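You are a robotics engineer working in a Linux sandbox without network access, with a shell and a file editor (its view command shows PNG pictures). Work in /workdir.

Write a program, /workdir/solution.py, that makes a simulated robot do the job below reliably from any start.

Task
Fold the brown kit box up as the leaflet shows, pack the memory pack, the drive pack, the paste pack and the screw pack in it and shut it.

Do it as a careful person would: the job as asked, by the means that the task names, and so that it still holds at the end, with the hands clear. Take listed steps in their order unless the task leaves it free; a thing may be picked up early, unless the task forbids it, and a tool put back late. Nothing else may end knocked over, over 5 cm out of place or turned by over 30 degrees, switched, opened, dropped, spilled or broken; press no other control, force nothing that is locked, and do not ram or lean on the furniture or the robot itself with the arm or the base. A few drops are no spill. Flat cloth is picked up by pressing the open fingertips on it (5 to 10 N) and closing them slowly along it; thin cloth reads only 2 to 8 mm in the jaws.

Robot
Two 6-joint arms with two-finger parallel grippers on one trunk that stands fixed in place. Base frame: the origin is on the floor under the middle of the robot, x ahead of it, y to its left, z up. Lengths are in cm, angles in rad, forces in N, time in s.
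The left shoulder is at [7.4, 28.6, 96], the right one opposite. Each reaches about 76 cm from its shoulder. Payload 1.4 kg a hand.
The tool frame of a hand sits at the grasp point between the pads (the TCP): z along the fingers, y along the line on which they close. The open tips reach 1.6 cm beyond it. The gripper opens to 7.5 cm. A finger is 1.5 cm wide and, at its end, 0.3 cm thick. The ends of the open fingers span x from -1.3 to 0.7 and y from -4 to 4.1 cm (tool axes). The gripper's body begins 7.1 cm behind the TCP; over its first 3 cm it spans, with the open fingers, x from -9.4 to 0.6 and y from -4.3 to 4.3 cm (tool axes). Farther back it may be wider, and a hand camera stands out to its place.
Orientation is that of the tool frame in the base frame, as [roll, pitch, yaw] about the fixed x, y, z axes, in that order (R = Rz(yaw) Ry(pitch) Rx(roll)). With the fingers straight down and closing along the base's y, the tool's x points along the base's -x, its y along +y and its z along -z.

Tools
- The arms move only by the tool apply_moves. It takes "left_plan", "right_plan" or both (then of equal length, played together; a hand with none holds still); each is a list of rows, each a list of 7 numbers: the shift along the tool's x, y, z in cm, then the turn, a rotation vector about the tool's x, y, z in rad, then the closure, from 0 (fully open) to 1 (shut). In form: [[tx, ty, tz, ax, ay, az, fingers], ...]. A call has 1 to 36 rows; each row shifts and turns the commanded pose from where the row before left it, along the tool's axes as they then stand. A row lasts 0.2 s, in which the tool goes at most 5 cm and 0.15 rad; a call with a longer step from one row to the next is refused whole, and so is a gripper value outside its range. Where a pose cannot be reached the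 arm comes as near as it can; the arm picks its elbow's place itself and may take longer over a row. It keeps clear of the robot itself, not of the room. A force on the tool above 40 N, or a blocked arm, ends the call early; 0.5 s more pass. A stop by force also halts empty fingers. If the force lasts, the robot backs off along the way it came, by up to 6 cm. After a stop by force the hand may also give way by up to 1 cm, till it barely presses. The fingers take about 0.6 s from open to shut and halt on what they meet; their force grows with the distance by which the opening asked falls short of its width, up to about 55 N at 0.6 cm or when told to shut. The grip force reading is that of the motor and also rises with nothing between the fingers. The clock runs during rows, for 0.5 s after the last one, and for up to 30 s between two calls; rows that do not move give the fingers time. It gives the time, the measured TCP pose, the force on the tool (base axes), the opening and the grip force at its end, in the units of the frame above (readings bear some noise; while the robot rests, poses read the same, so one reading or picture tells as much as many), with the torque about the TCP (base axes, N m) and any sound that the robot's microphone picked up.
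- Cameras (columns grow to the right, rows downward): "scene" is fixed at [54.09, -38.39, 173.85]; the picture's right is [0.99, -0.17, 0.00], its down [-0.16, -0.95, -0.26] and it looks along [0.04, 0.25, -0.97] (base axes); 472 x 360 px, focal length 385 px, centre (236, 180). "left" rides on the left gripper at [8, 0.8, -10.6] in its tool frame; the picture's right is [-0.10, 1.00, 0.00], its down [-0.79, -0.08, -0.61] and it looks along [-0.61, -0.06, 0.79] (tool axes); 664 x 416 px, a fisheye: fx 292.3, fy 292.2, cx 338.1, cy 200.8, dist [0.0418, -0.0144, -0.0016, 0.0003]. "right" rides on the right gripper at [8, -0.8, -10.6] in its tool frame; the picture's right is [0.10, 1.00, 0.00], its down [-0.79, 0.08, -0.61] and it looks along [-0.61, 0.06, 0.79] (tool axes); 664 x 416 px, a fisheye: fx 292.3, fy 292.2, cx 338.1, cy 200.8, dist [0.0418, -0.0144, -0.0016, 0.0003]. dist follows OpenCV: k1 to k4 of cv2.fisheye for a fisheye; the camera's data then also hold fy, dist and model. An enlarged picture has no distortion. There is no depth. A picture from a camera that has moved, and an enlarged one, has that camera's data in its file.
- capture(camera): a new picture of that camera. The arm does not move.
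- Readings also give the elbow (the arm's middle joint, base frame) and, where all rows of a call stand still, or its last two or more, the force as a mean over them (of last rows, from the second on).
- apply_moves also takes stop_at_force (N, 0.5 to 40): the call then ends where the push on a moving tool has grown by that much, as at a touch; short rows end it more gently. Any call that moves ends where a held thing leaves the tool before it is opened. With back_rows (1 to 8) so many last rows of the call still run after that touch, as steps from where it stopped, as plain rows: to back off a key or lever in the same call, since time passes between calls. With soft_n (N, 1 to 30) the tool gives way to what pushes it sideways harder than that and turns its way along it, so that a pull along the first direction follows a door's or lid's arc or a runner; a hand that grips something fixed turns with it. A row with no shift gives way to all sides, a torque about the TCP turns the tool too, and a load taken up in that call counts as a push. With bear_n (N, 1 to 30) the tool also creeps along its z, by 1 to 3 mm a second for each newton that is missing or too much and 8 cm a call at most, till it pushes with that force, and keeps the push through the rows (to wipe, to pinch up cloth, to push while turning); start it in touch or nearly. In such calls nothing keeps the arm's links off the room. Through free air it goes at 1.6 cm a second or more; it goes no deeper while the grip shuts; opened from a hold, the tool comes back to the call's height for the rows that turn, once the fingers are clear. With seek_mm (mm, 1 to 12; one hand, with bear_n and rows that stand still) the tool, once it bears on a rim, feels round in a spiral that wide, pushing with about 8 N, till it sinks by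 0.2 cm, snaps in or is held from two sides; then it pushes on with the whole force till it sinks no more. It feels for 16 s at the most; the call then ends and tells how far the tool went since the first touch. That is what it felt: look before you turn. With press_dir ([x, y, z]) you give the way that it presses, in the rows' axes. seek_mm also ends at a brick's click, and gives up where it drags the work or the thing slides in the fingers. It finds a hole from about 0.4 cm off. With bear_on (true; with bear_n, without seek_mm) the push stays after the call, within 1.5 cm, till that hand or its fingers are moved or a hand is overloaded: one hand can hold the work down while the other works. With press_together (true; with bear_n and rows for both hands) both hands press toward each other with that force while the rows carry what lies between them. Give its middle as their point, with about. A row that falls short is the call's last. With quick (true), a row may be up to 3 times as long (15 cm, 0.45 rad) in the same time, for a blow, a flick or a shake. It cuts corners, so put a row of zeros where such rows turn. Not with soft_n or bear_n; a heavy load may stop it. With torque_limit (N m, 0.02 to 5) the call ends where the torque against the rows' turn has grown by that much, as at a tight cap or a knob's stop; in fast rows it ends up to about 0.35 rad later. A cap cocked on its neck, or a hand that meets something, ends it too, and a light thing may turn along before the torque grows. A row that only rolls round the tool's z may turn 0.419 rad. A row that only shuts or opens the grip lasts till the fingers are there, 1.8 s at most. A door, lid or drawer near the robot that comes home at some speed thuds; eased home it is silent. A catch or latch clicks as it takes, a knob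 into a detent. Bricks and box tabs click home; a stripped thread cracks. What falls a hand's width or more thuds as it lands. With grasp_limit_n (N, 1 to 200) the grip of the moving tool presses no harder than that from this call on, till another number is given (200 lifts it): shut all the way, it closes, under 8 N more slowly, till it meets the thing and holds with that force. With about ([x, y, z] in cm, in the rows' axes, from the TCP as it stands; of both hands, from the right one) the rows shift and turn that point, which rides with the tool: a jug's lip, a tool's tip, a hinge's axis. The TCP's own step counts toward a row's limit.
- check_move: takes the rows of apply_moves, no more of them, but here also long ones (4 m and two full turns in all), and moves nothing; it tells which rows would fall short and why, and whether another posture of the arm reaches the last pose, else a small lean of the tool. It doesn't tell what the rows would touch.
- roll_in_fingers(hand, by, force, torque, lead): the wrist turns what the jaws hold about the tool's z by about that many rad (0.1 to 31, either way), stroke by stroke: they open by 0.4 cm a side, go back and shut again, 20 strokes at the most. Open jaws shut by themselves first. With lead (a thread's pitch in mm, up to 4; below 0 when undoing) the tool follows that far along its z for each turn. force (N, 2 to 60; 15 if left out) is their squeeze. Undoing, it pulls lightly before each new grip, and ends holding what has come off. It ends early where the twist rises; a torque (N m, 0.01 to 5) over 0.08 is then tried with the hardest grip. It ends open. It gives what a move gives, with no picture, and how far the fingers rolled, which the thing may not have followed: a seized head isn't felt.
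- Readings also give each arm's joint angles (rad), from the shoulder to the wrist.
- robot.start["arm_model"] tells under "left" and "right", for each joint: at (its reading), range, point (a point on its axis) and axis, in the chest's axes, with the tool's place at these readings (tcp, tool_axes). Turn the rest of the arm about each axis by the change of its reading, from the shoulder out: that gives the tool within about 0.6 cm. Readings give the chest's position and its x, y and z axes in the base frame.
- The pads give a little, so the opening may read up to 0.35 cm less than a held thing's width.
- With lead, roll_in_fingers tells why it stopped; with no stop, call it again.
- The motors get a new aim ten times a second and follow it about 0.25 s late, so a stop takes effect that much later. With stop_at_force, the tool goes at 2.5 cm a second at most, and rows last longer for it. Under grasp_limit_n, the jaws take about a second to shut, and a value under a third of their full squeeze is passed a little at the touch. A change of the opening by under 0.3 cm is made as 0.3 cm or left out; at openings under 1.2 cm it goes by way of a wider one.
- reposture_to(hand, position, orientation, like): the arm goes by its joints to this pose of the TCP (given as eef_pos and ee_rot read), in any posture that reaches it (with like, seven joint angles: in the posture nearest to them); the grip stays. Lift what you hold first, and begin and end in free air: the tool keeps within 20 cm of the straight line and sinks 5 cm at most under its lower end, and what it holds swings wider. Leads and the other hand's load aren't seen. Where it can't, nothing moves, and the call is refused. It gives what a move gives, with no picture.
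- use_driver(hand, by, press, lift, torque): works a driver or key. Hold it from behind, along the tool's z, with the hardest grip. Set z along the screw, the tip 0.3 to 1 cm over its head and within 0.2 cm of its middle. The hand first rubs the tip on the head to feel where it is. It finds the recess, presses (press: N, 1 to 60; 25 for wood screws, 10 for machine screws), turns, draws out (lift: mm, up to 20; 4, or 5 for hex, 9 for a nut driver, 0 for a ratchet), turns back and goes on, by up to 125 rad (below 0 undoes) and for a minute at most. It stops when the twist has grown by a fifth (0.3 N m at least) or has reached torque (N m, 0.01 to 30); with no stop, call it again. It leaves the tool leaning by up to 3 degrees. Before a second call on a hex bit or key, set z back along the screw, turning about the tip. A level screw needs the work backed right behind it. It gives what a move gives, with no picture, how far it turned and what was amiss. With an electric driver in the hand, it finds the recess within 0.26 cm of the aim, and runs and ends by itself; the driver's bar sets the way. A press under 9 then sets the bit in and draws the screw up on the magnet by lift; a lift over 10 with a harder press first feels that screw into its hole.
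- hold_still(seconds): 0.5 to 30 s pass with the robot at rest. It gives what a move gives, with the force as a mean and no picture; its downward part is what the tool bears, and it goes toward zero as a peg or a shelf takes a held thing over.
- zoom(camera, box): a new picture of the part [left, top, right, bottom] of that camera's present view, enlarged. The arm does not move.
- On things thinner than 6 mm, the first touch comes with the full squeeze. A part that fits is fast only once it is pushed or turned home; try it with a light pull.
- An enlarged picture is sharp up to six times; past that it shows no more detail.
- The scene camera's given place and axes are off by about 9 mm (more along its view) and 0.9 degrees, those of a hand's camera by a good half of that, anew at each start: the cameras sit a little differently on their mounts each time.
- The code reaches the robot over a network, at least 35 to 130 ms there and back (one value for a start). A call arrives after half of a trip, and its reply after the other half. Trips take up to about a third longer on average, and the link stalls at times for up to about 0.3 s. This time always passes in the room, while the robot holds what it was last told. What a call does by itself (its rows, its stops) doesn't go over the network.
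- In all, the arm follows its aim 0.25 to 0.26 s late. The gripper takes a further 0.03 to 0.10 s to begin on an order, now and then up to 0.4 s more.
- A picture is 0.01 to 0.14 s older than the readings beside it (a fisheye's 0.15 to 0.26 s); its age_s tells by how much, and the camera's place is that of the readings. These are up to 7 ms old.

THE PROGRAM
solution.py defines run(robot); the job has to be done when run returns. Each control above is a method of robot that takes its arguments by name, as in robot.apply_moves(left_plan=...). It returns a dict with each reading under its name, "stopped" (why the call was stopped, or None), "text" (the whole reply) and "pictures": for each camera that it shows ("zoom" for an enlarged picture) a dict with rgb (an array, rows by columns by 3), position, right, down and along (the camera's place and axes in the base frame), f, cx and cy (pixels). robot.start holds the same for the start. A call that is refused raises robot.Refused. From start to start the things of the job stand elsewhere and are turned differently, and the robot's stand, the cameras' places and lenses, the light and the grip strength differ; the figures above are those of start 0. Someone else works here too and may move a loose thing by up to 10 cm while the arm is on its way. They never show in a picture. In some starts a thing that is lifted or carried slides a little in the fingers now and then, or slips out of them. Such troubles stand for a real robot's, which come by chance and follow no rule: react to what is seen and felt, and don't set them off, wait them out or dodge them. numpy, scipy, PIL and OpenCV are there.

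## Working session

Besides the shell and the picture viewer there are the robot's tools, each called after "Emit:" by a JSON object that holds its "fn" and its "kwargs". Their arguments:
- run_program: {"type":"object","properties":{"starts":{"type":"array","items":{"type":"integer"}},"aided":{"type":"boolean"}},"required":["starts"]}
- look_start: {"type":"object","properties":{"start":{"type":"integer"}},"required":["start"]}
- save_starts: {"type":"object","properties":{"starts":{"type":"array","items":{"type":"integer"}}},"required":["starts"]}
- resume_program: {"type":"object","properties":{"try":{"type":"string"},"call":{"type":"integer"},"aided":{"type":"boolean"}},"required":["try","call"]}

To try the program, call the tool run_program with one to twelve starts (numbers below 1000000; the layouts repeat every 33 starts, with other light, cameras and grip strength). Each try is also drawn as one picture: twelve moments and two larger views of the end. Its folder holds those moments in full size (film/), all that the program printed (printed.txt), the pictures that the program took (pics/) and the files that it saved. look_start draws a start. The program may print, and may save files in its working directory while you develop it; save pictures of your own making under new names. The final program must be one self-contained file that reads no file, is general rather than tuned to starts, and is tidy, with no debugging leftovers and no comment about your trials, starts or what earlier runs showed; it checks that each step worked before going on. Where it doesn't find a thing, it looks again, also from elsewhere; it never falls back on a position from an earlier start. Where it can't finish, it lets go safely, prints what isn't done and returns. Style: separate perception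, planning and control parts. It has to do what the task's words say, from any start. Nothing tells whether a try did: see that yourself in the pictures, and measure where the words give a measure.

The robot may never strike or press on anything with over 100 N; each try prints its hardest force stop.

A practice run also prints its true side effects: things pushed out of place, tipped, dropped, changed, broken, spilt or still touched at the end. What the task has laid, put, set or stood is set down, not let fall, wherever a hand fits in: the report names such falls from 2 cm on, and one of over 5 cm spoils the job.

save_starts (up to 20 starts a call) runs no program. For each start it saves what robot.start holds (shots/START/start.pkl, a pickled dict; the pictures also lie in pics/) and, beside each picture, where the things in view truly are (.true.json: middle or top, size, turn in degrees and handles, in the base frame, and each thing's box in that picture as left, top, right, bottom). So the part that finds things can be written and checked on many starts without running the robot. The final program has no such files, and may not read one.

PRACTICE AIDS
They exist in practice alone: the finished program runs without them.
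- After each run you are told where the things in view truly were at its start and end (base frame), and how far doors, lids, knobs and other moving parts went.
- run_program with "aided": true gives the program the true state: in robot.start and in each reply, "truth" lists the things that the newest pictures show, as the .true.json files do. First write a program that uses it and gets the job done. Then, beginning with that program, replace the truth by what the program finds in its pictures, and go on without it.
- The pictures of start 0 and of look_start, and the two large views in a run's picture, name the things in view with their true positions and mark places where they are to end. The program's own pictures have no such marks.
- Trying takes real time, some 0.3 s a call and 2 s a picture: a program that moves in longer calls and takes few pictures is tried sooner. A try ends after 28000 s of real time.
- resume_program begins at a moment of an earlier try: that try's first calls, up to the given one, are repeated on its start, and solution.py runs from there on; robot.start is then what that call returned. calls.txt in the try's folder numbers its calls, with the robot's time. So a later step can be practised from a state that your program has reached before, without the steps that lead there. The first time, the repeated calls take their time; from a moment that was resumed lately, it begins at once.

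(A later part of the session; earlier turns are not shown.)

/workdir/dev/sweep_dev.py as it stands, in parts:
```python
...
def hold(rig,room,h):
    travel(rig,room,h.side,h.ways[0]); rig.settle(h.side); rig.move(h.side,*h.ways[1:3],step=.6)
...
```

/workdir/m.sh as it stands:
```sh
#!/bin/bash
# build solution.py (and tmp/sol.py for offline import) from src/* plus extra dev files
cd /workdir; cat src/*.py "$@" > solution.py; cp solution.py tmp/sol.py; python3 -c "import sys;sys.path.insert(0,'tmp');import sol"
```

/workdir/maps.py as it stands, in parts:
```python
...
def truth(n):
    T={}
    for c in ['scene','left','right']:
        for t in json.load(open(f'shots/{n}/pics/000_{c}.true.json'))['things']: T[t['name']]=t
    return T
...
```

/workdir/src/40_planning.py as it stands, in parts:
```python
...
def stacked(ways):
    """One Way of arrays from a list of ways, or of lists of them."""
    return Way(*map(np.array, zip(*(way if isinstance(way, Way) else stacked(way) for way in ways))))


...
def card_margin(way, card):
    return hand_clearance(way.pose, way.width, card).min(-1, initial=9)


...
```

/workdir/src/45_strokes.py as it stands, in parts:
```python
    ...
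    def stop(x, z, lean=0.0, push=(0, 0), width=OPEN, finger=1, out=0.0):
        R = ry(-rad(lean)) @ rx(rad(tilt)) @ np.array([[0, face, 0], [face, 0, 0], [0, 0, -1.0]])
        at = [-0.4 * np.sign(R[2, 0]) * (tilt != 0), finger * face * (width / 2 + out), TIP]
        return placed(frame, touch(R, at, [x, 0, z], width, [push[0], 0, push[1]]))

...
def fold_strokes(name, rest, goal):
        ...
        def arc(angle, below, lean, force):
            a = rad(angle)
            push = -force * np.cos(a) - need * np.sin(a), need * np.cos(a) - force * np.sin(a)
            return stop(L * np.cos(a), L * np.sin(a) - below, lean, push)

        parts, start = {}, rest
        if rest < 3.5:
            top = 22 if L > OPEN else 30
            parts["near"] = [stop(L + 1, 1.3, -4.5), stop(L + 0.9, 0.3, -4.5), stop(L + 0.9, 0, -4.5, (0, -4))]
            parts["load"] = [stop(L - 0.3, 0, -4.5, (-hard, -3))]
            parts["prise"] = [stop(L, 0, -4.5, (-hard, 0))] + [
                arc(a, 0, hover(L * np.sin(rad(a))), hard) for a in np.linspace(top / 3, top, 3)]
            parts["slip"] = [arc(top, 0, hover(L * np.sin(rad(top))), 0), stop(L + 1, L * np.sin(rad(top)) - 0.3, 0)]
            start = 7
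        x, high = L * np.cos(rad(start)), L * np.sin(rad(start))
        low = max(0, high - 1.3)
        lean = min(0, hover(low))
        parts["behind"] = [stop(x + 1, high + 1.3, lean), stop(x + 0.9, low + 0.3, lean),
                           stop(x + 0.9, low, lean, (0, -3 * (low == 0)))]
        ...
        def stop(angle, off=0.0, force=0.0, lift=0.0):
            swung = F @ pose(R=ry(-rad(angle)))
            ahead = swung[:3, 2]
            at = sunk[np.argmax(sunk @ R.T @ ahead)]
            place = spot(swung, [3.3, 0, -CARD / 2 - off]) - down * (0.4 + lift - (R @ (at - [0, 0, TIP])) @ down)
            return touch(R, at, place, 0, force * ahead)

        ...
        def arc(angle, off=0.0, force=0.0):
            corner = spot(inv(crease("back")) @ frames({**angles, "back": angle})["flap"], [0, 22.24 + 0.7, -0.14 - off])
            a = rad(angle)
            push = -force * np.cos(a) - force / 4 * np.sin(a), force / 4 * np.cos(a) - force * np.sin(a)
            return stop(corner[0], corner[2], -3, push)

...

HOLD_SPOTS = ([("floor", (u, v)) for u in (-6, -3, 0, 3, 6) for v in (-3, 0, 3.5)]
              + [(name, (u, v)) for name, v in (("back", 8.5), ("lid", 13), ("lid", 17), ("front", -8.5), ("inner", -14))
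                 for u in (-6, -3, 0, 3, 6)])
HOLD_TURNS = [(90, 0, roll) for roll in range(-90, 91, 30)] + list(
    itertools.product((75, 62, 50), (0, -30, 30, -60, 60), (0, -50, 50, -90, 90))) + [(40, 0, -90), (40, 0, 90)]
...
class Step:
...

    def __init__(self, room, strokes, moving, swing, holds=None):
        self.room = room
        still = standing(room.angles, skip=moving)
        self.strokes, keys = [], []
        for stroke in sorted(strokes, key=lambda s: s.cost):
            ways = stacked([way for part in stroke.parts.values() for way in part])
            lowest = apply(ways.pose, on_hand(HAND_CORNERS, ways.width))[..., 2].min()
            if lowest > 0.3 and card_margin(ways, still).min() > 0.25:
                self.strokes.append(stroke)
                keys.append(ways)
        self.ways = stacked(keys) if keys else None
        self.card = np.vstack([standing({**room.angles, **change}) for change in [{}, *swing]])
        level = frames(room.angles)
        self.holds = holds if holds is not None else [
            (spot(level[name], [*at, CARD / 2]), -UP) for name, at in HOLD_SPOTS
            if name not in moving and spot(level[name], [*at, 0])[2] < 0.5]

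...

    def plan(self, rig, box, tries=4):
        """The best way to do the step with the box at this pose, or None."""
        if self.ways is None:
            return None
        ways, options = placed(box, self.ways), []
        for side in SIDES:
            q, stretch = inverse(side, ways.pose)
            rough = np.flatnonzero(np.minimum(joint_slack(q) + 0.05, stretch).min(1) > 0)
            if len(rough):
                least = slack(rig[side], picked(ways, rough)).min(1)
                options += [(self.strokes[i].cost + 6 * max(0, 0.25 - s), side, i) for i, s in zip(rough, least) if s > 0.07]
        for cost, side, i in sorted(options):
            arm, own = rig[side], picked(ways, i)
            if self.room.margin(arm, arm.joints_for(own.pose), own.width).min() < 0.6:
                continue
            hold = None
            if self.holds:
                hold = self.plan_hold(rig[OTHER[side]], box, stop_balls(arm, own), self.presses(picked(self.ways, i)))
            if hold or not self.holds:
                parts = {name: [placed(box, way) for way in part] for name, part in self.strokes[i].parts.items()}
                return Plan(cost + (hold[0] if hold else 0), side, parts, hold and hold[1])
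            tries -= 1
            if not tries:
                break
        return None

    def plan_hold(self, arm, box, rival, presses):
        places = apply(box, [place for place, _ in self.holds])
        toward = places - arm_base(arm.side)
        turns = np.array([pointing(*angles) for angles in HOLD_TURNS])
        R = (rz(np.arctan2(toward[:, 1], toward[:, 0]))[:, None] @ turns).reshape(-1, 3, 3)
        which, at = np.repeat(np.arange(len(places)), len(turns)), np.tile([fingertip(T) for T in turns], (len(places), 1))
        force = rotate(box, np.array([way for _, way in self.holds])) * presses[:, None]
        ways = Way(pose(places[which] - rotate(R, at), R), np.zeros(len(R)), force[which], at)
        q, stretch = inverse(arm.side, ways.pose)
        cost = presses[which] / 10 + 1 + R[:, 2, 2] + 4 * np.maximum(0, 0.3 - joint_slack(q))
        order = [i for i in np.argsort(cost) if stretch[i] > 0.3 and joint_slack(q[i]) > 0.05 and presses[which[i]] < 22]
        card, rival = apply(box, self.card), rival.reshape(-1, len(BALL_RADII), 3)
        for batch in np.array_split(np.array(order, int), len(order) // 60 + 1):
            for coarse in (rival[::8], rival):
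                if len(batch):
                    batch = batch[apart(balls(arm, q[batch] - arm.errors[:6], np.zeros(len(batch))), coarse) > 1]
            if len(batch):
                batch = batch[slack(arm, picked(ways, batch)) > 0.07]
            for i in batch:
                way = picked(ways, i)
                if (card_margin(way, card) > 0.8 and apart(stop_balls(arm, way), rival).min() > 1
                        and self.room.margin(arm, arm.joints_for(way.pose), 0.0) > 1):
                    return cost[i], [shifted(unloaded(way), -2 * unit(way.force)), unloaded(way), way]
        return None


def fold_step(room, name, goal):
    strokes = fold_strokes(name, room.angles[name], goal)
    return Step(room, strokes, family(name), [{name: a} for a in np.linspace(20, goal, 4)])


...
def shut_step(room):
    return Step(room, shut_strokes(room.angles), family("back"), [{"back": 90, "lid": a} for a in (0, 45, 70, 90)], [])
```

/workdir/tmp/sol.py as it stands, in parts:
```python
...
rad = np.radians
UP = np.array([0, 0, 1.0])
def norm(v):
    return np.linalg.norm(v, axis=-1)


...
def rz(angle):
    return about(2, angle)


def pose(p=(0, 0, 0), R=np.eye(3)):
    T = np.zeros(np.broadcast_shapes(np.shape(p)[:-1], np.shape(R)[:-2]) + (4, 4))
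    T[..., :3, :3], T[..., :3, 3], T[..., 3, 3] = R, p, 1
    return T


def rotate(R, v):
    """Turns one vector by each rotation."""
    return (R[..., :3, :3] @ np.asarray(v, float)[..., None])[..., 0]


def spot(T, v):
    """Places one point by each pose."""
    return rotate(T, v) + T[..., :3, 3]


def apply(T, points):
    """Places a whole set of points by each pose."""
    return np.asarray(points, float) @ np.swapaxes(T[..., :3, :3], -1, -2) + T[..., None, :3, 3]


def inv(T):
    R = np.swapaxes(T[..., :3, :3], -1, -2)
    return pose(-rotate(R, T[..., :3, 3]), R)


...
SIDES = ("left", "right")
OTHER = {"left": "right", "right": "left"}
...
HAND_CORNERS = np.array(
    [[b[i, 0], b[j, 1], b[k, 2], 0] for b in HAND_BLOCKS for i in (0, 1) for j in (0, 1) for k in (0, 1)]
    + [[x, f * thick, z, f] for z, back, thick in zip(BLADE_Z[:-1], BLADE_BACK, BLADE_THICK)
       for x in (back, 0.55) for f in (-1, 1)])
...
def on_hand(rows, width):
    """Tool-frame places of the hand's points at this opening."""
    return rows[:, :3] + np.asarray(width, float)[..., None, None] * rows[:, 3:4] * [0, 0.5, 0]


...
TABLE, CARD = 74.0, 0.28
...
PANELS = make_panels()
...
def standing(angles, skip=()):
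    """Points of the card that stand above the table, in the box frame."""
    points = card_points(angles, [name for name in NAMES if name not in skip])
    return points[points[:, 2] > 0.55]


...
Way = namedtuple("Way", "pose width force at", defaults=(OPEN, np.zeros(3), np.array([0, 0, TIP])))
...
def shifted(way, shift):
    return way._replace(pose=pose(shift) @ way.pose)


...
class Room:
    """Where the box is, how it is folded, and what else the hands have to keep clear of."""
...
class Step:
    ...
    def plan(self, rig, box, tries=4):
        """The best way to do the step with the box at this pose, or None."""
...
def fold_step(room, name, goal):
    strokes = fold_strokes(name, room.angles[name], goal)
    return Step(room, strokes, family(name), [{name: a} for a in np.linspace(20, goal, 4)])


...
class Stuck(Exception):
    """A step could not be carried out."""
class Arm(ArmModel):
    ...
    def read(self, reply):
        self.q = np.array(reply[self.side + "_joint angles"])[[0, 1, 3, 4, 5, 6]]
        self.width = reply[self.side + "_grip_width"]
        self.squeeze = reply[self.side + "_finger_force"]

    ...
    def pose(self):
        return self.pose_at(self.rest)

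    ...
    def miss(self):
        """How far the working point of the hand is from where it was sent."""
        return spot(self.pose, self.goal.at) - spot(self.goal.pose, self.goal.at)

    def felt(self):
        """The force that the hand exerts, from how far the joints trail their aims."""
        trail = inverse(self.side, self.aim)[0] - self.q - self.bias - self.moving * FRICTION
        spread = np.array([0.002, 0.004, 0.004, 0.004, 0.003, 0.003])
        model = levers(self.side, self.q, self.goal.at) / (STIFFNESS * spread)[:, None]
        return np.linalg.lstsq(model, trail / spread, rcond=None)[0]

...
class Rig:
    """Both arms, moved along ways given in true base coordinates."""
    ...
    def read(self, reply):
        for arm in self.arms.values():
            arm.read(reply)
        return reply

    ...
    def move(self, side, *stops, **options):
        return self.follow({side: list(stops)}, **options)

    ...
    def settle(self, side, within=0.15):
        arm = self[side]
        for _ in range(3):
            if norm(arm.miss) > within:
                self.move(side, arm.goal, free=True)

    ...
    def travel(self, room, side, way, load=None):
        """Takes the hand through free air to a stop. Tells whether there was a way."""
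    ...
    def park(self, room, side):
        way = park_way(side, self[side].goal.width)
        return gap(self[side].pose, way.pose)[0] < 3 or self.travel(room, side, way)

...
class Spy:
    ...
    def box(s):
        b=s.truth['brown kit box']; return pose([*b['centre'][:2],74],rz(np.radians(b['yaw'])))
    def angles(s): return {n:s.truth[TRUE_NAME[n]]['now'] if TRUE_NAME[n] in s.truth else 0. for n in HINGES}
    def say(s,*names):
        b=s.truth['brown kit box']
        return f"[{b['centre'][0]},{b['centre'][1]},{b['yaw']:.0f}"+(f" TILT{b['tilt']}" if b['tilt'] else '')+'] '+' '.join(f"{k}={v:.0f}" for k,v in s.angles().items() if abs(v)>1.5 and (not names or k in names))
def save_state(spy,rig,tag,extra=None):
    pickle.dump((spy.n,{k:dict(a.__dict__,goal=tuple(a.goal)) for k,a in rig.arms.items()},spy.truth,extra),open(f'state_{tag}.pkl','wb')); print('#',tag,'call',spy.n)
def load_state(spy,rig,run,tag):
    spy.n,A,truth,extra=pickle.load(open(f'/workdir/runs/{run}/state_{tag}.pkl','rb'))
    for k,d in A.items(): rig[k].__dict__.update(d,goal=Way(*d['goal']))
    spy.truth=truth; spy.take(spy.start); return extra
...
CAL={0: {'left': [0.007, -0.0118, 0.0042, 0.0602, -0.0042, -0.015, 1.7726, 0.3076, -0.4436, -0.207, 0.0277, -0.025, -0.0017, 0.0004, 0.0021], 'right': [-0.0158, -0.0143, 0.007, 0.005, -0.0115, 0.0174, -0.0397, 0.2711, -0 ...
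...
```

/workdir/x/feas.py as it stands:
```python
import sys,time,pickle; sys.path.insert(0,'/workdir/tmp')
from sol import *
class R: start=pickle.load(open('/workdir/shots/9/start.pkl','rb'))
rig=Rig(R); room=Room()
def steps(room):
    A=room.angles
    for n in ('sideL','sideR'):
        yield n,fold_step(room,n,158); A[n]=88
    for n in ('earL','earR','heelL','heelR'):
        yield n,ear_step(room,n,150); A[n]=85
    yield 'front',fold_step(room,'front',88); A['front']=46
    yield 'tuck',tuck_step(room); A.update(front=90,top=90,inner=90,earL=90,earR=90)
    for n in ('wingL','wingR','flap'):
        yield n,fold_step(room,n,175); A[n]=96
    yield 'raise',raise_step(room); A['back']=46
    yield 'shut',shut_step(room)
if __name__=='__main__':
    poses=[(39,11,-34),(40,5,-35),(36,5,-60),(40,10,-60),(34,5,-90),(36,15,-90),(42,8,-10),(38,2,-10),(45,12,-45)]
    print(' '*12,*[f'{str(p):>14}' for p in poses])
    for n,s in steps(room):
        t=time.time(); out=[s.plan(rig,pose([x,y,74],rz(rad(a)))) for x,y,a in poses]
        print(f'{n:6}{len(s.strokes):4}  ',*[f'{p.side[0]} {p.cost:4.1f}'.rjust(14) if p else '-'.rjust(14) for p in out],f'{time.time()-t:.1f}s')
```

View /workdir/tmp/s.png

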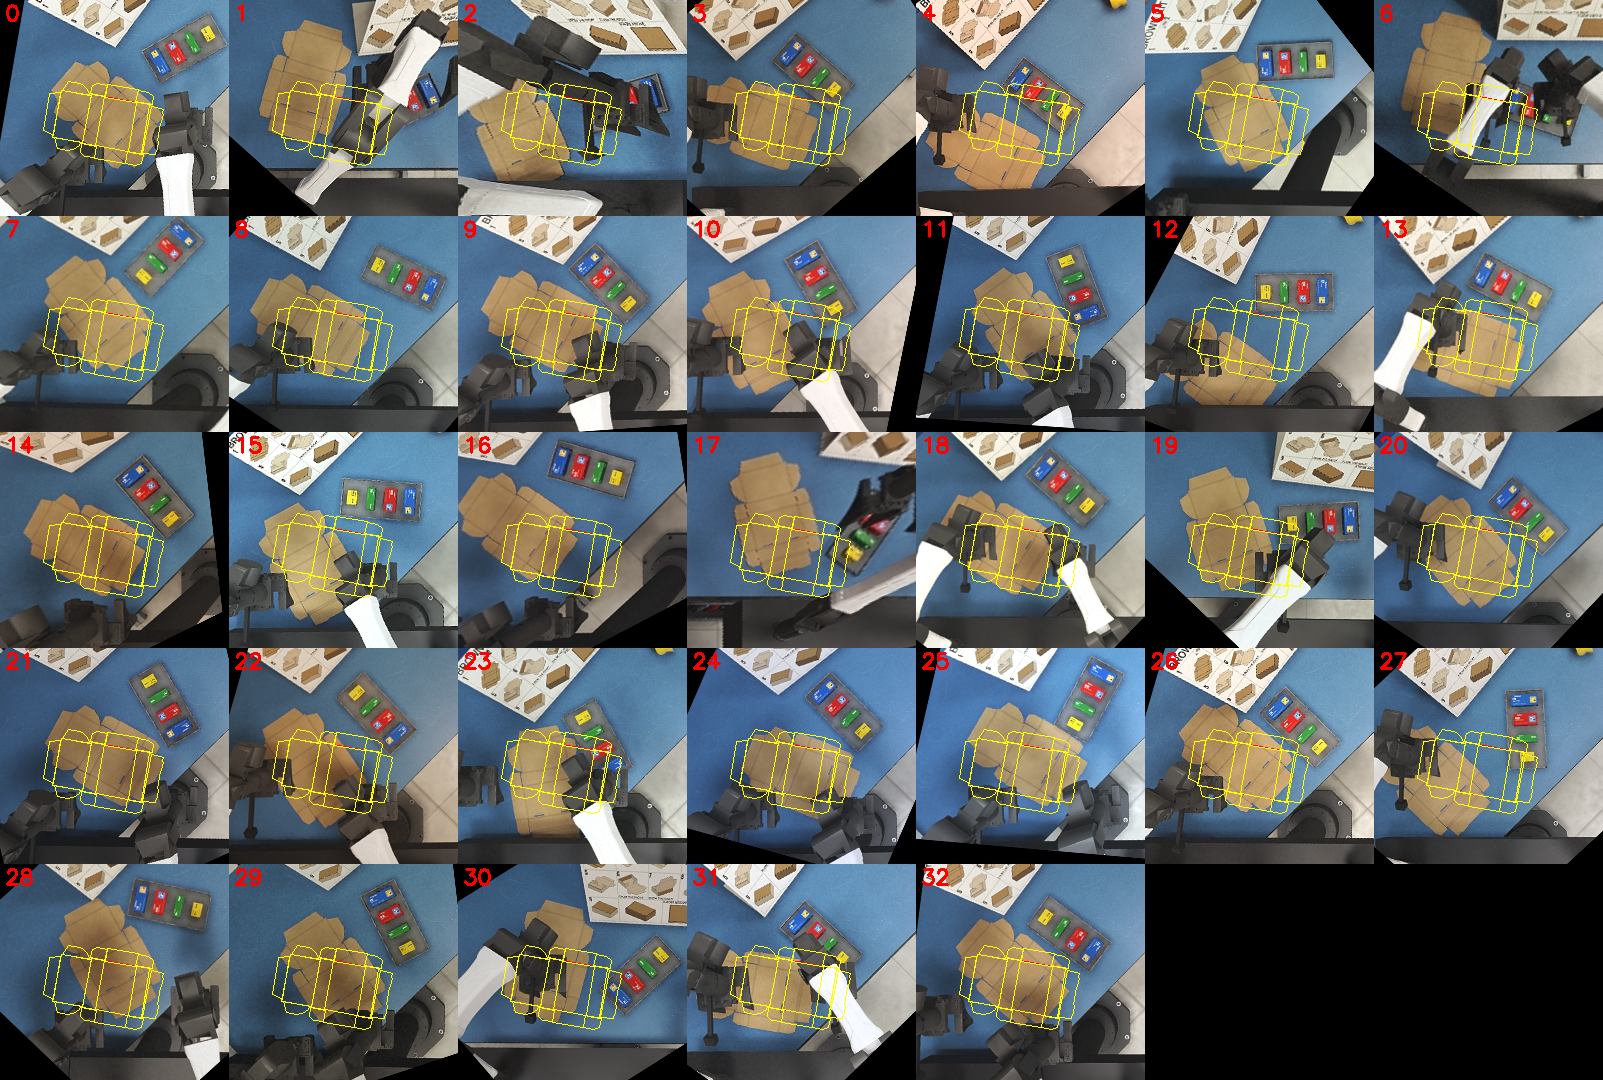

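```bash
cd /workdir; cp tmp/sol.py tmp/sol_grid.py; cat > x/grid.py <<'E'
import sys,time,pickle,os; os.environ['OMP_NUM_THREADS']='1'; os.environ['OPENBLAS_NUM_THREADS']='1'
from feas import *
XS,YS,AS=(30,34,38,42,46),(0,6,12,18,24),range(-120,61,15)
out={}
for n,s in steps(room):
    if n in('earL','heelL','shut'): continue
    out[n]={(x,y,a):(lambda p:p and (p.side[0],p.cost))(s.plan(rig,pose([x,y,74],rz(rad(a))))) for x in XS for y in YS for a in AS}
    pickle.dump(out,open('/workdir/tmp/grid.pkl','wb'))
E
cd x; nohup python3 grid.py > ../tmp/grid.log 2>&1 &
cd /workdir; cat > src/55_skills.py <<'E'


# ======================================================================== control: carrying out strokes

PACE = {"near": 0.7, "load": 0.6, "prise": 0.4, "slip": 0.7, "behind": 0.7, "lift": 0.6, "over": 0.9, "down": 0.6,
        "home": 0.5, "away": 1.5}


def bring(rig, room, ways):
    """Takes the hands through free air to their stops, parking a hand that is in the way."""
    for order, parked in ((list(ways), []), (list(ways), [OTHER[list(ways)[0]]]), (list(ways)[::-1], SIDES)):
        for side in parked:
            rig.park(room, side)
        if all(rig.travel(room, side, ways[side]) for side in order):
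            return
    raise Stuck("no free way for the arms")


def carry_out(rig, room, plan):
    """Does a planned step. Tells whether the hands got through it."""
    side, helper = plan.side, OTHER[plan.side]
    arm, first = rig[side], next(iter(plan.parts.values()))[0]
    if plan.hold:
        bring(rig, room, {helper: plan.hold[0], side: first})
        rig.settle(helper, 0.25)
        rig.move(helper, *plan.hold[1:])
    else:
        rig.park(room, helper)
        bring(rig, room, {side: first})
    rig.settle(side)
    offset, through = np.zeros(3), True
    for name, part in plan.parts.items():
        if through or name == "away":
            through &= rig.move(side, *[shifted(way, offset) for way in part], step=PACE[name])
            force = arm.goal.force
            if name in ("near", "behind") and force[2] < -1:
                offset[2] += np.clip(arm.miss[2], -0.6, 0.6)
            trace(name, arm)
    if plan.hold:
        rig.move(helper, *plan.hold[1::-1])
    return through
E
cat >> x/spy.py <<'E'
SPY=[None]
def trace(name,arm):
    s=SPY[0]; B=s.box()[:3,:3].T
    print(f'   {name:7} miss {B@arm.miss} felt {np.round(B@arm.felt(),1)} w{arm.width:.1f}',s.say(*getattr(s,'focus',())))
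def begin(robot,run=None,tag=None,cal=None):
    spy=Spy(robot); SPY[0]=spy; rig=Rig(spy); room=Room()
    if run: load_state(spy,rig,run,tag)
    if cal is not None:
        for k in SIDES: rig[k].errors=np.array(CAL[cal][k]); rig[k].goal=Way(rig[k].pose)
    sync(spy,room); return spy,rig,room
def sync(spy,room): room.box=spy.box(); room.angles.update(spy.angles())
def do(spy,rig,room,label,step,*focus):
    t=time.time(); p=step.plan(rig,room.box); spy.focus=focus
    if not p: print(label,'NO PLAN'); return False
    h=p.hold and p.hold[2]
    print(label,p.side,f'cost {p.cost:.1f} z',room.box[:3,:3].T@list(p.parts.values())[0][0].pose[:3,2],h and ('hold',spot(inv(room.box)@h.pose,h.at)[:2],h.force[2].round()))
    ok=carry_out(rig,room,p); sync(spy,room); print(' ->',ok,spy.say()); return ok
E
cat > x/t1.py <<'E'
def run(robot):
    spy,rig,room=begin(robot,'032_start9','parked')
    do(spy,rig,room,'sideL',fold_step(room,'sideL',158),'sideL')
    do(spy,rig,room,'sideR',fold_step(room,'sideR',158),'sideR')
    save_state(spy,rig,'sides')
E
./m.sh x/spy.py x/t1.py
```

```text
(no output)
```

Emit:
{"fn": "resume_program", "kwargs": {"try": "032_start9", "call": 14, "aided": true}}

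```text
start 9: the program ran to its end; ended at 83 s after 31 calls; force stops 0; side effects: none; picture: runs/033_start9/film.png
truly, at the start (base frame, cm): brown kit box middle [45.8, 12.2, 74.1], turned -29.0 degrees; memory pack middle [63.8, -6.5, 75.2], turned -46.0 degrees; brown kit box inside top [45.9, 12.3, 74.3], turned -29.0 degrees; drive pack middle [68.8, -1.6, 75.2], turned -46.0 degrees; paste pack middle [58.7, -11.3, 75.3], turned -46.0 degrees; screw pack middle [53.8, -15.9, 75.3], turned -46.0 degrees; brown kit box left front ear middle [31.5, 10.2, 74.1], turned to -0.0 degrees (shut 90.0, open 0.0); brown kit box left side middle [35.8, 17.8, 74.1], turned to 0.0 degrees (shut 90.0, open 0.0); brown kit box front wall middle [41.7, 4.7, 74.1], turned to -0.0 degrees (shut 90.0, open 0.0); brown kit box wall top middle [40.3, 2.3, 74.1], turned to -0.0 degrees (shut 90.0, open 0.0); brown kit box inner wall middle [39.0, -0.1, 74.1], turned to -0.0 degrees (shut 90.0, open 0.0); brown kit box left back ear middle [39.9, 25.2, 74.1], turned to 0.0 degrees (shut 90.0, open 0.0); brown kit box back wall middle [50.0, 19.7, 74.1], turned to -0.0 degrees (shut 90.0, open 0.0); brown kit box right front ear middle [51.7, -1.1, 74.1], turned to -0.0 degrees (shut 90.0, open 0.0); brown kit box left lid wing middle [45.0, 32.0, 74.1], turned to 0.0 degrees (shut 90.0, open 0.0); brown kit box right side middle [55.9, 6.5, 74.1], turned to 0.0 degrees (shut 90.0, open 0.0)
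truly, at the end (base frame, cm): brown kit box middle [40.1, 10.9, 74.2], turned -34.0 degrees; memory pack middle [63.8, -6.5, 75.2], turned -46.0 degrees; brown kit box inside top [40.2, 11.0, 74.3], turned -34.0 degrees; drive pack middle [68.8, -1.6, 75.2], turned -46.0 degrees; paste pack middle [58.7, -11.3, 75.3], turned -46.0 degrees; screw pack middle [53.8, -15.9, 75.3], turned -46.0 degrees; brown kit box left front ear middle [25.6, 10.2, 74.2], turned to 0.0 degrees (shut 90.0, open 0.0); brown kit box front wall middle [35.2, 3.8, 74.2], turned to 0.0 degrees (shut 90.0, open 0.0); brown kit box wall top middle [33.7, 1.5, 74.2], turned to 0.1 degrees (shut 90.0, open 0.0); brown kit box right side middle [49.6, 4.3, 74.2], turned to 0.6 degrees (shut 90.0, open 0.0); brown kit box inner wall middle [32.2, -0.7, 74.2], turned to 0.0 degrees (shut 90.0, open 0.0); brown kit box right front ear middle [44.7, -2.9, 74.2], turned to 0.0 degrees (shut 90.0, open 0.0); brown kit box left side middle [30.5, 17.4, 74.2], turned to 0.0 degrees (shut 90.0, open 0.0); brown kit box right back ear middle [54.4, 11.4, 74.2], turned to 0.0 degrees (shut 90.0, open 0.0); brown kit box back wall middle [44.9, 18.0, 74.2], turned to -0.0 degrees (shut 90.0, open 0.0); brown kit box left back ear middle [35.4, 24.4, 74.2], turned to 0.0 degrees (shut 90.0, open 0.0)
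truly, parts that move: brown kit box left front ear turns from 90 (shut) to 0 (open) degrees: -0 at the start, -0 to -0 on the way, 0 at the end; brown kit box left side turns from 90 (shut) to 0 (open) degrees: 0 at the start, 0 to 0 on the way, 0 at the end; brown kit box front wall turns from 90 (shut) to 0 (open) degrees: -0 at the start, -0 to -0 on the way, 0 at the end; brown kit box wall top turns from 90 (shut) to 0 (open) degrees: -0 at the start, -0 to 0.1 on the way, 0.1 at the end; brown kit box inner wall turns from 90 (shut) to 0 (open) degrees: -0 at the start, -0 to -0 on the way, 0 at the end; brown kit box left back ear turns from 90 (shut) to 0 (open) degrees: 0 at the start, 0 to 0 on the way, 0 at the end; brown kit box back wall turns from 90 (shut) to 0 (open) degrees: -0 at the start, -0 to -0 on the way, -0 at the end; brown kit box right front ear turns from 90 (shut) to 0 (open) degrees: -0 at the start, -0 to -0 on the way, 0 at the end
sideL left cost 1.0 z [ 0.08 -0.   -1.  ] ('hold', array([ 6., -3.]), np.float64(-9.0))
   near    miss [-0.06  0.12 -0.04] felt [ 0.2 -0.2 -3.1] w7.5 [39.0,11.0,-34] 
   load    miss [0.15 0.15 0.03] felt [ 6.6 -0.2 -4. ] w7.5 [39.0,11.0,-35] 
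   prise   miss [ 5.62  1.11 -0.41] felt [ 0.6 -1.  -1.5] w7.5 [39.9,10.5,-36] 
   slip    miss [ 0.04 -0.03  0.13] felt [ 0.  -0.1 -0.9] w7.5 [39.9,10.5,-36] 
   behind  miss [-0.2  -0.02 -0.  ] felt [ 0.2 -0.  -3. ] w7.5 [39.9,10.5,-36] 
   lift    miss [2.4  0.53 0.08] felt [ 0.2 -0.1  0.4] w7.5 [40.2,10.3,-37] 
   over    miss [ 0.91  0.21 -0.32] felt [-0.1  0.2  0.3] w7.5 [40.2,10.3,-37] 
   away    miss [0.01 0.05 0.15] felt [ 0.1 -0.3 -0.5] w7.5 [40.2,10.3,-37] 
 -> True [40.2,10.3,-37] 
sideR right cost 1.6 z [-0.07  0.34 -0.94] ('hold', array([-6. , -8.5]), np.float64(-10.0))
   near    miss [-0.16 -0.46 -0.31] felt [ 0.2  0.3 -3.7] w7.5 [40.2,10.3,-37] 
   load    miss [-0.12 -0.33 -0.02] felt [-6.   0.2 -3.1] w7.5 [40.2,10.4,-37] 
   prise   miss [-3.59  0.64 -0.7 ] felt [-1.1 -0.1 -2.8] w7.5 [40.1,10.7,-35] 
   slip    miss [ 0.04 -0.01  0.04] felt [-0.1 -0.2  0. ] w7.5 [40.1,10.7,-35] 
   behind  miss [-0.04 -0.25  0.15] felt [ 0.3  0.5 -3.8] w7.5 [40.1,10.7,-35] 
   lift    miss [-1.95 -0.3  -0.73] felt [-0.3 -0.2  0.6] w7.5 [40.1,10.9,-34] 
   over    miss [-1.29 -1.06 -1.21] felt [ 0.3 -0.  -0.4] w7.5 [40.1,10.9,-34] 
   away    miss [-0.13 -0.11 -0.34] felt [ 0.  -0.3  0.9] w7.5 [40.1,10.9,-34] 
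 -> True [40.1,10.9,-34] 
# sides call 45
```

```bash
cd /workdir; pkill -f grid.py; python3 - <<'E'
p='src/45_strokes.py'; s=open(p).read()
a=s.index('HOLD_SPOTS = '); b=s.index('HOLD_TURNS')
s=s[:a]+'''HOLD_SPOTS = {"floor": list(itertools.product((-6, -4, -2, 0, 2, 4, 6), (-4, -2, 0, 2, 4))),
              "lid": list(itertools.product((-6, -4, -2, 0, 2, 4, 6), (13, 15, 17, 19)))}
'''+s[b:]
a=s.index('    def __init__(self, room, strokes, moving'); b=s.index('    def plan(self, rig, box')
s=s[:a]+'''    def __init__(self, room, strokes, moving, swing, held="floor"):
        self.room = room
        still = standing(room.angles, skip=moving)
        self.strokes, keys = [], []
        for stroke in sorted(strokes, key=lambda s: s.cost):
            ways = stacked([way for part in stroke.parts.values() for way in part])
            lowest = apply(ways.pose, on_hand(HAND_CORNERS, ways.width))[..., 2].min()
            if lowest > 0.3 and card_margin(ways, still).min() > 0.25:
                self.strokes.append(stroke)
                keys.append(ways)
        self.ways = stacked(keys) if keys else None
        self.card = np.vstack([standing({**room.angles, **change}) for change in [{}, *swing]])
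        self.held = held
        self.holds = np.array([[*at, CARD] for at in HOLD_SPOTS.get(held, [])])

    def presses(self, ways):
        """How hard each hold has to press to keep the blank from sliding, turning or tipping."""
        points, forces = spot(ways.pose, ways.at), ways.force
        twist = np.cross(points - self.holds[:, None], forces)[..., 2]
        need = (np.hypot(norm(forces[:, :2]), twist / 10) / 0.75 + np.maximum(forces[:, 2], 0)).max(1)
        outline = PANELS[self.held].outline
        for axis, sign in itertools.product((0, 1), (1, -1)):
            edge = (sign * outline[:, axis]).min()
            tipping = (forces[:, 2] * (sign * points[:, axis] - edge) - sign * forces[:, axis] * points[:, 2]).max()
            need = np.maximum(need, 1.8 * tipping / (sign * self.holds[:, axis] - edge))
        return np.maximum(need, 7)

'''+s[b:]
s=s.replace("            if self.holds:\n","            if self.held:\n").replace("if hold or not self.holds:","if hold or not self.held:")
s=s.replace("places = apply(box, [place for place, _ in self.holds])","places = apply(box, self.holds)")
s=s.replace("force = rotate(box, np.array([way for _, way in self.holds])) * presses[:, None]","force = -UP * presses[:, None]")
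s=s.replace("[{name: a} for a in np.linspace(20, goal, 4)])","[{name: a} for a in np.linspace(20, goal, 4)], PANELS[name].parent)")
s=s.replace("for a in (0, 45, 70, 90)], [])","for a in (0, 45, 70, 90)], None)")
s=s.replace("parts[\"prise\"] = [stop(L, 0, -4.5, (-hard, 0))]","parts[\"prise\"] = [stop(L, 0, -4.5, (-hard, 0)), arc(1, 0, -4.5, hard)]")
open(p,'w').write(s)
E
cat >> x/spy.py <<'E'
def stepwise(names):
    old=Rig.move
    def move(self,side,*stops,**o):
        if o.get('step') in [PACE[n] for n in names]:
            ok=True
            for w in stops:
                ok&=old(self,side,w,**o); trace('. %.2f %.2f'%(spot(w.pose,w.at)[2]-74,SPY[0].truth['brown kit box']['centre'][2]),self[side])
            return ok
        return old(self,side,*stops,**o)
    Rig.move=move
E
cat > x/t1.py <<'E'
def run(robot):
    spy,rig,room=begin(robot,'032_start9','parked'); stepwise(['prise'])
    do(spy,rig,room,'sideL',fold_step(room,'sideL',158),'sideL')
    do(spy,rig,room,'sideR',fold_step(room,'sideR',158),'sideR')
    save_state(spy,rig,'sides')
E
./m.sh x/spy.py x/t1.py; cd x; python3 feas.py
```

```text
              (39, 11, -34)   (40, 5, -35)   (36, 5, -60)  (40, 10, -60)   (34, 5, -90)  (36, 15, -90)   (42, 8, -10)   (38, 2, -10)  (45, 12, -45)
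sideL   70           l  1.4         l  1.4         l  1.4         l  1.4         l  2.3         l  1.4              -              -         l  1.4 4.0s
sideR   70           l  2.0         r  2.5              -              -              -         l  1.9         l  2.5         l  2.0         r  2.8 6.9s
earL   121           l  0.7         l  0.8         l  1.4         l  0.8         l  0.7         l  0.8              -         r  0.8         l  0.8 2.6s
earR   123           r  1.0         r  0.7         r  0.7         r  0.7         r  0.7              -         r  1.0         r  0.7              - 2.2s
heelL  124           l  0.9         l  0.9              -         l  1.1         l  0.8         l  0.7         l  0.9         l  0.7              - 5.9s
heelR  120           l  1.1         l  1.0         r  1.0         l  1.1         r  0.7         l  0.9         l  1.0         l  0.9         l  1.5 2.1s
front   26                -              -              -              -              -              -              -         r  1.6              - 3.4s
tuck    24           r  1.3         r  1.1              -              -              -              -         r  1.3         r  1.1              - 1.0s
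wingL   13                -              -         l  1.8         l  2.7         l  2.4         l  2.1              -         l  1.5              - 1.4s
wingR   13                -              -              -              -              -              -              -         l  1.5              - 1.1s
flap    48                -              -              -              -              -              -              -              -              - 0.6s
raise   70           l  1.6         l  1.6         l  1.3         l  1.6         l  2.1         l  1.6         l  1.9         l  0.9         l  1.7 8.0s
shut    70           l  0.0         l  0.1         l  0.3         l  0.4         l  0.7         l  0.3         l  0.1         l  0.1         l  0.4 0.0s
```

Emit:
{"fn": "resume_program", "kwargs": {"try": "032_start9", "call": 14, "aided": true}}

```text
start 9: the program ran to its end; ended at 82 s after 33 calls; force stops 0; side effects: none; picture: runs/034_start9/film.png
truly, at the start (base frame, cm): brown kit box middle [45.8, 12.2, 74.1], turned -29.0 degrees; memory pack middle [63.8, -6.5, 75.2], turned -46.0 degrees; brown kit box inside top [45.9, 12.3, 74.3], turned -29.0 degrees; drive pack middle [68.8, -1.6, 75.2], turned -46.0 degrees; paste pack middle [58.7, -11.3, 75.3], turned -46.0 degrees; screw pack middle [53.8, -15.9, 75.3], turned -46.0 degrees; brown kit box left front ear middle [31.5, 10.2, 74.1], turned to -0.0 degrees (shut 90.0, open 0.0); brown kit box left side middle [35.8, 17.8, 74.1], turned to 0.0 degrees (shut 90.0, open 0.0); brown kit box front wall middle [41.7, 4.7, 74.1], turned to -0.0 degrees (shut 90.0, open 0.0); brown kit box wall top middle [40.3, 2.3, 74.1], turned to -0.0 degrees (shut 90.0, open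 0.0); brown kit box inner wall middle [39.0, -0.1, 74.1], turned to -0.0 degrees (shut 90.0, open 0.0); brown kit box left back ear middle [39.9, 25.2, 74.1], turned to 0.0 degrees (shut 90.0, open 0.0); brown kit box back wall middle [50.0, 19.7, 74.1], turned to -0.0 degrees (shut 90.0, open 0.0); brown kit box right front ear middle [51.7, -1.1, 74.1], turned to -0.0 degrees (shut 90.0, open 0.0); brown kit box left lid wing middle [45.0, 32.0, 74.1], turned to 0.0 degrees (shut 90.0, open 0.0); brown kit box right side middle [55.9, 6.5, 74.1], turned to 0.0 degrees (shut 90.0, open 0.0)
truly, at the end (base frame, cm): brown kit box middle [39.5, 10.3, 74.2], turned -39.0 degrees; memory pack middle [63.8, -6.5, 75.2], turned -46.0 degrees; brown kit box inside top [39.6, 10.4, 74.3], turned -39.0 degrees; drive pack middle [68.8, -1.6, 75.2], turned -46.0 degrees; paste pack middle [58.7, -11.3, 75.3], turned -46.0 degrees; screw pack middle [53.8, -15.9, 75.3], turned -46.0 degrees; brown kit box back wall middle [44.9, 16.9, 74.2], turned to 0.0 degrees (shut 90.0, open 0.0); brown kit box left back ear middle [36.0, 24.2, 74.2], turned to 0.0 degrees (shut 90.0, open 0.0); brown kit box left side middle [30.6, 17.6, 74.2], turned to 0.0 degrees (shut 90.0, open 0.0); brown kit box right side middle [48.5, 2.9, 74.2], turned to 0.0 degrees (shut 90.0, open 0.0); brown kit box right front ear middle [42.9, -3.8, 74.2], turned to 0.0 degrees (shut 90.0, open 0.0); brown kit box front wall middle [34.1, 3.6, 74.2], turned to 0.0 degrees (shut 90.0, open 0.0); brown kit box wall top middle [32.3, 1.5, 74.2], turned to 0.0 degrees (shut 90.0, open 0.0); brown kit box lid middle [50.0, 23.1, 74.2], turned to -0.0 degrees (shut 90.0, open 0.0); brown kit box left lid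 wing middle [42.1, 30.0, 74.2], turned to 0.0 degrees (shut 90.0, open 0.0); brown kit box inner wall middle [30.6, -0.6, 74.2], turned to 0.0 degrees (shut 90.0, open 0.0)
truly, parts that move: brown kit box left front ear turns from 90 (shut) to 0 (open) degrees: -0 at the start, -0 to -0 on the way, 0 at the end; brown kit box left side turns from 90 (shut) to 0 (open) degrees: 0 at the start, 0 to 7.2 on the way, 0 at the end; brown kit box front wall turns from 90 (shut) to 0 (open) degrees: -0 at the start, -0 to -0 on the way, 0 at the end; brown kit box wall top turns from 90 (shut) to 0 (open) degrees: -0 at the start, -0 to -0 on the way, 0 at the end; brown kit box inner wall turns from 90 (shut) to 0 (open) degrees: -0 at the start, -0 to -0 on the way, 0 at the end; brown kit box left back ear turns from 90 (shut) to 0 (open) degrees: 0 at the start, 0 to 0 on the way, 0 at the end; brown kit box back wall turns from 90 (shut) to 0 (open) degrees: -0 at the start, -0 to -0 on the way, 0 at the end; brown kit box right front ear turns from 90 (shut) to 0 (open) degrees: -0 at the start, -0 to -0 on the way, 0 at the end
sideL left cost 1.4 z [ 0.08 -0.   -1.  ] ('hold', array([-2., -4.]), np.float64(-11.0))
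   near    miss [-0.13 -0.01 -0.05] felt [ 0.2  0.1 -3.1] w7.5 [39.0,11.0,-34] 
   load    miss [0.23 0.09 0.05] felt [ 6.5 -0.1 -4.6] w7.5 [39.1,11.0,-35] 
   . -0.05 74.10 miss [0.7  0.1  0.11] felt [ 6.1  0.1 -0.8] w7.5 [39.2,10.8,-35] 
   . 0.03 74.10 miss [0.88 0.11 0.24] felt [ 5.8 -0.1  0.2] w7.5 [39.3,10.7,-35] sideL=3
   . 0.78 74.10 miss [ 1.16  0.39 -0.15] felt [ 5.3 -0.1  2.2] w7.5 [39.6,10.5,-36] sideL=7
   . 1.58 74.10 miss [ 3.51  0.95 -0.46] felt [ 3.  -0.4  2. ] w7.5 [39.8,10.4,-37] 
   . 2.34 74.10 miss [ 5.75  0.85 -0.71] felt [0.2 0.1 0.9] w7.5 [39.8,10.4,-37] 
   prise   miss [ 5.75  0.85 -0.71] felt [0.2 0.1 0.9] w7.5 [39.8,10.4,-37] 
   slip    miss [0.12 0.05 0.1 ] felt [-0.  -0.2 -0.7] w7.5 [39.8,10.4,-37] 
   behind  miss [-0.17  0.   -0.02] felt [ 0.2 -0.1 -2.9] w7.5 [39.8,10.4,-37] 
   lift    miss [2.45 0.52 0.04] felt [ 0.  -0.1  1.2] w7.5 [39.9,10.3,-37] 
   over    miss [ 0.94  0.28 -0.33] felt [-0.1  0.2 -0.1] w7.5 [39.9,10.3,-37] 
   away    miss [0.02 0.15 0.12] felt [ 0.1 -0.5 -1. ] w7.5 [39.9,10.3,-37] 
 -> True [39.9,10.3,-37] 
sideR right cost 2.5 z [-0.07  0.34 -0.94] ('hold', array([-4.,  4.]), np.float64(-17.0))
   near    miss [-0.3  -0.37 -0.2 ] felt [ 0.3  0.  -3.8] w7.4 [39.9,10.3,-37] 
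   load    miss [-0.08 -0.25  0.01] felt [-6.2 -0.2 -2.9] w7.5 [39.9,10.3,-37] 
   . -0.20 74.10 miss [-0.51 -0.16  0.09] felt [-5.8  0.1 -0.7] w7.5 [39.9,10.3,-37] 
   . -0.12 74.10 miss [-0.51 -0.17  0.34] felt [-5.5  1.   0.1] w7.5 [39.9,10.3,-37] sideR=4
   . 0.63 74.10 miss [-0.28 -0.23 -0.22] felt [-6.3 -0.1  1.5] w7.5 [39.9,10.3,-37] sideR=6
   . 1.43 74.10 miss [-0.23 -0.3  -0.35] felt [-6.5 -0.5  1.5] w7.5 [39.8,10.3,-38] sideR=14
   . 2.19 74.10 miss [-3.7   0.11 -0.95] felt [-0.6  0.4 -2.5] w7.4 [39.8,10.3,-38] 
   prise   miss [-3.7   0.11 -0.95] felt [-0.6  0.4 -2.5] w7.4 [39.8,10.3,-38] 
   slip    miss [-0.14 -0.04 -0.16] felt [-0.1 -0.5  0.4] w7.4 [39.8,10.3,-38] 
   behind  miss [-0.2  -0.25 -0.05] felt [ 0.3  0.5 -3.5] w7.4 [39.8,10.3,-38] 
   lift    miss [-1.97 -0.5  -0.84] felt [-0.2 -0.2  0.8] w7.4 [39.5,10.3,-39] 
   over    miss [-1.1  -1.24 -1.11] felt [ 0.2  0.1 -0.5] w7.4 [39.5,10.3,-39] 
   away    miss [-0.25 -0.01 -0.25] felt [ 0.1 -0.3  0.6] w7.4 [39.5,10.3,-39] 
 -> True [39.5,10.3,-39] 
# sides call 47
```

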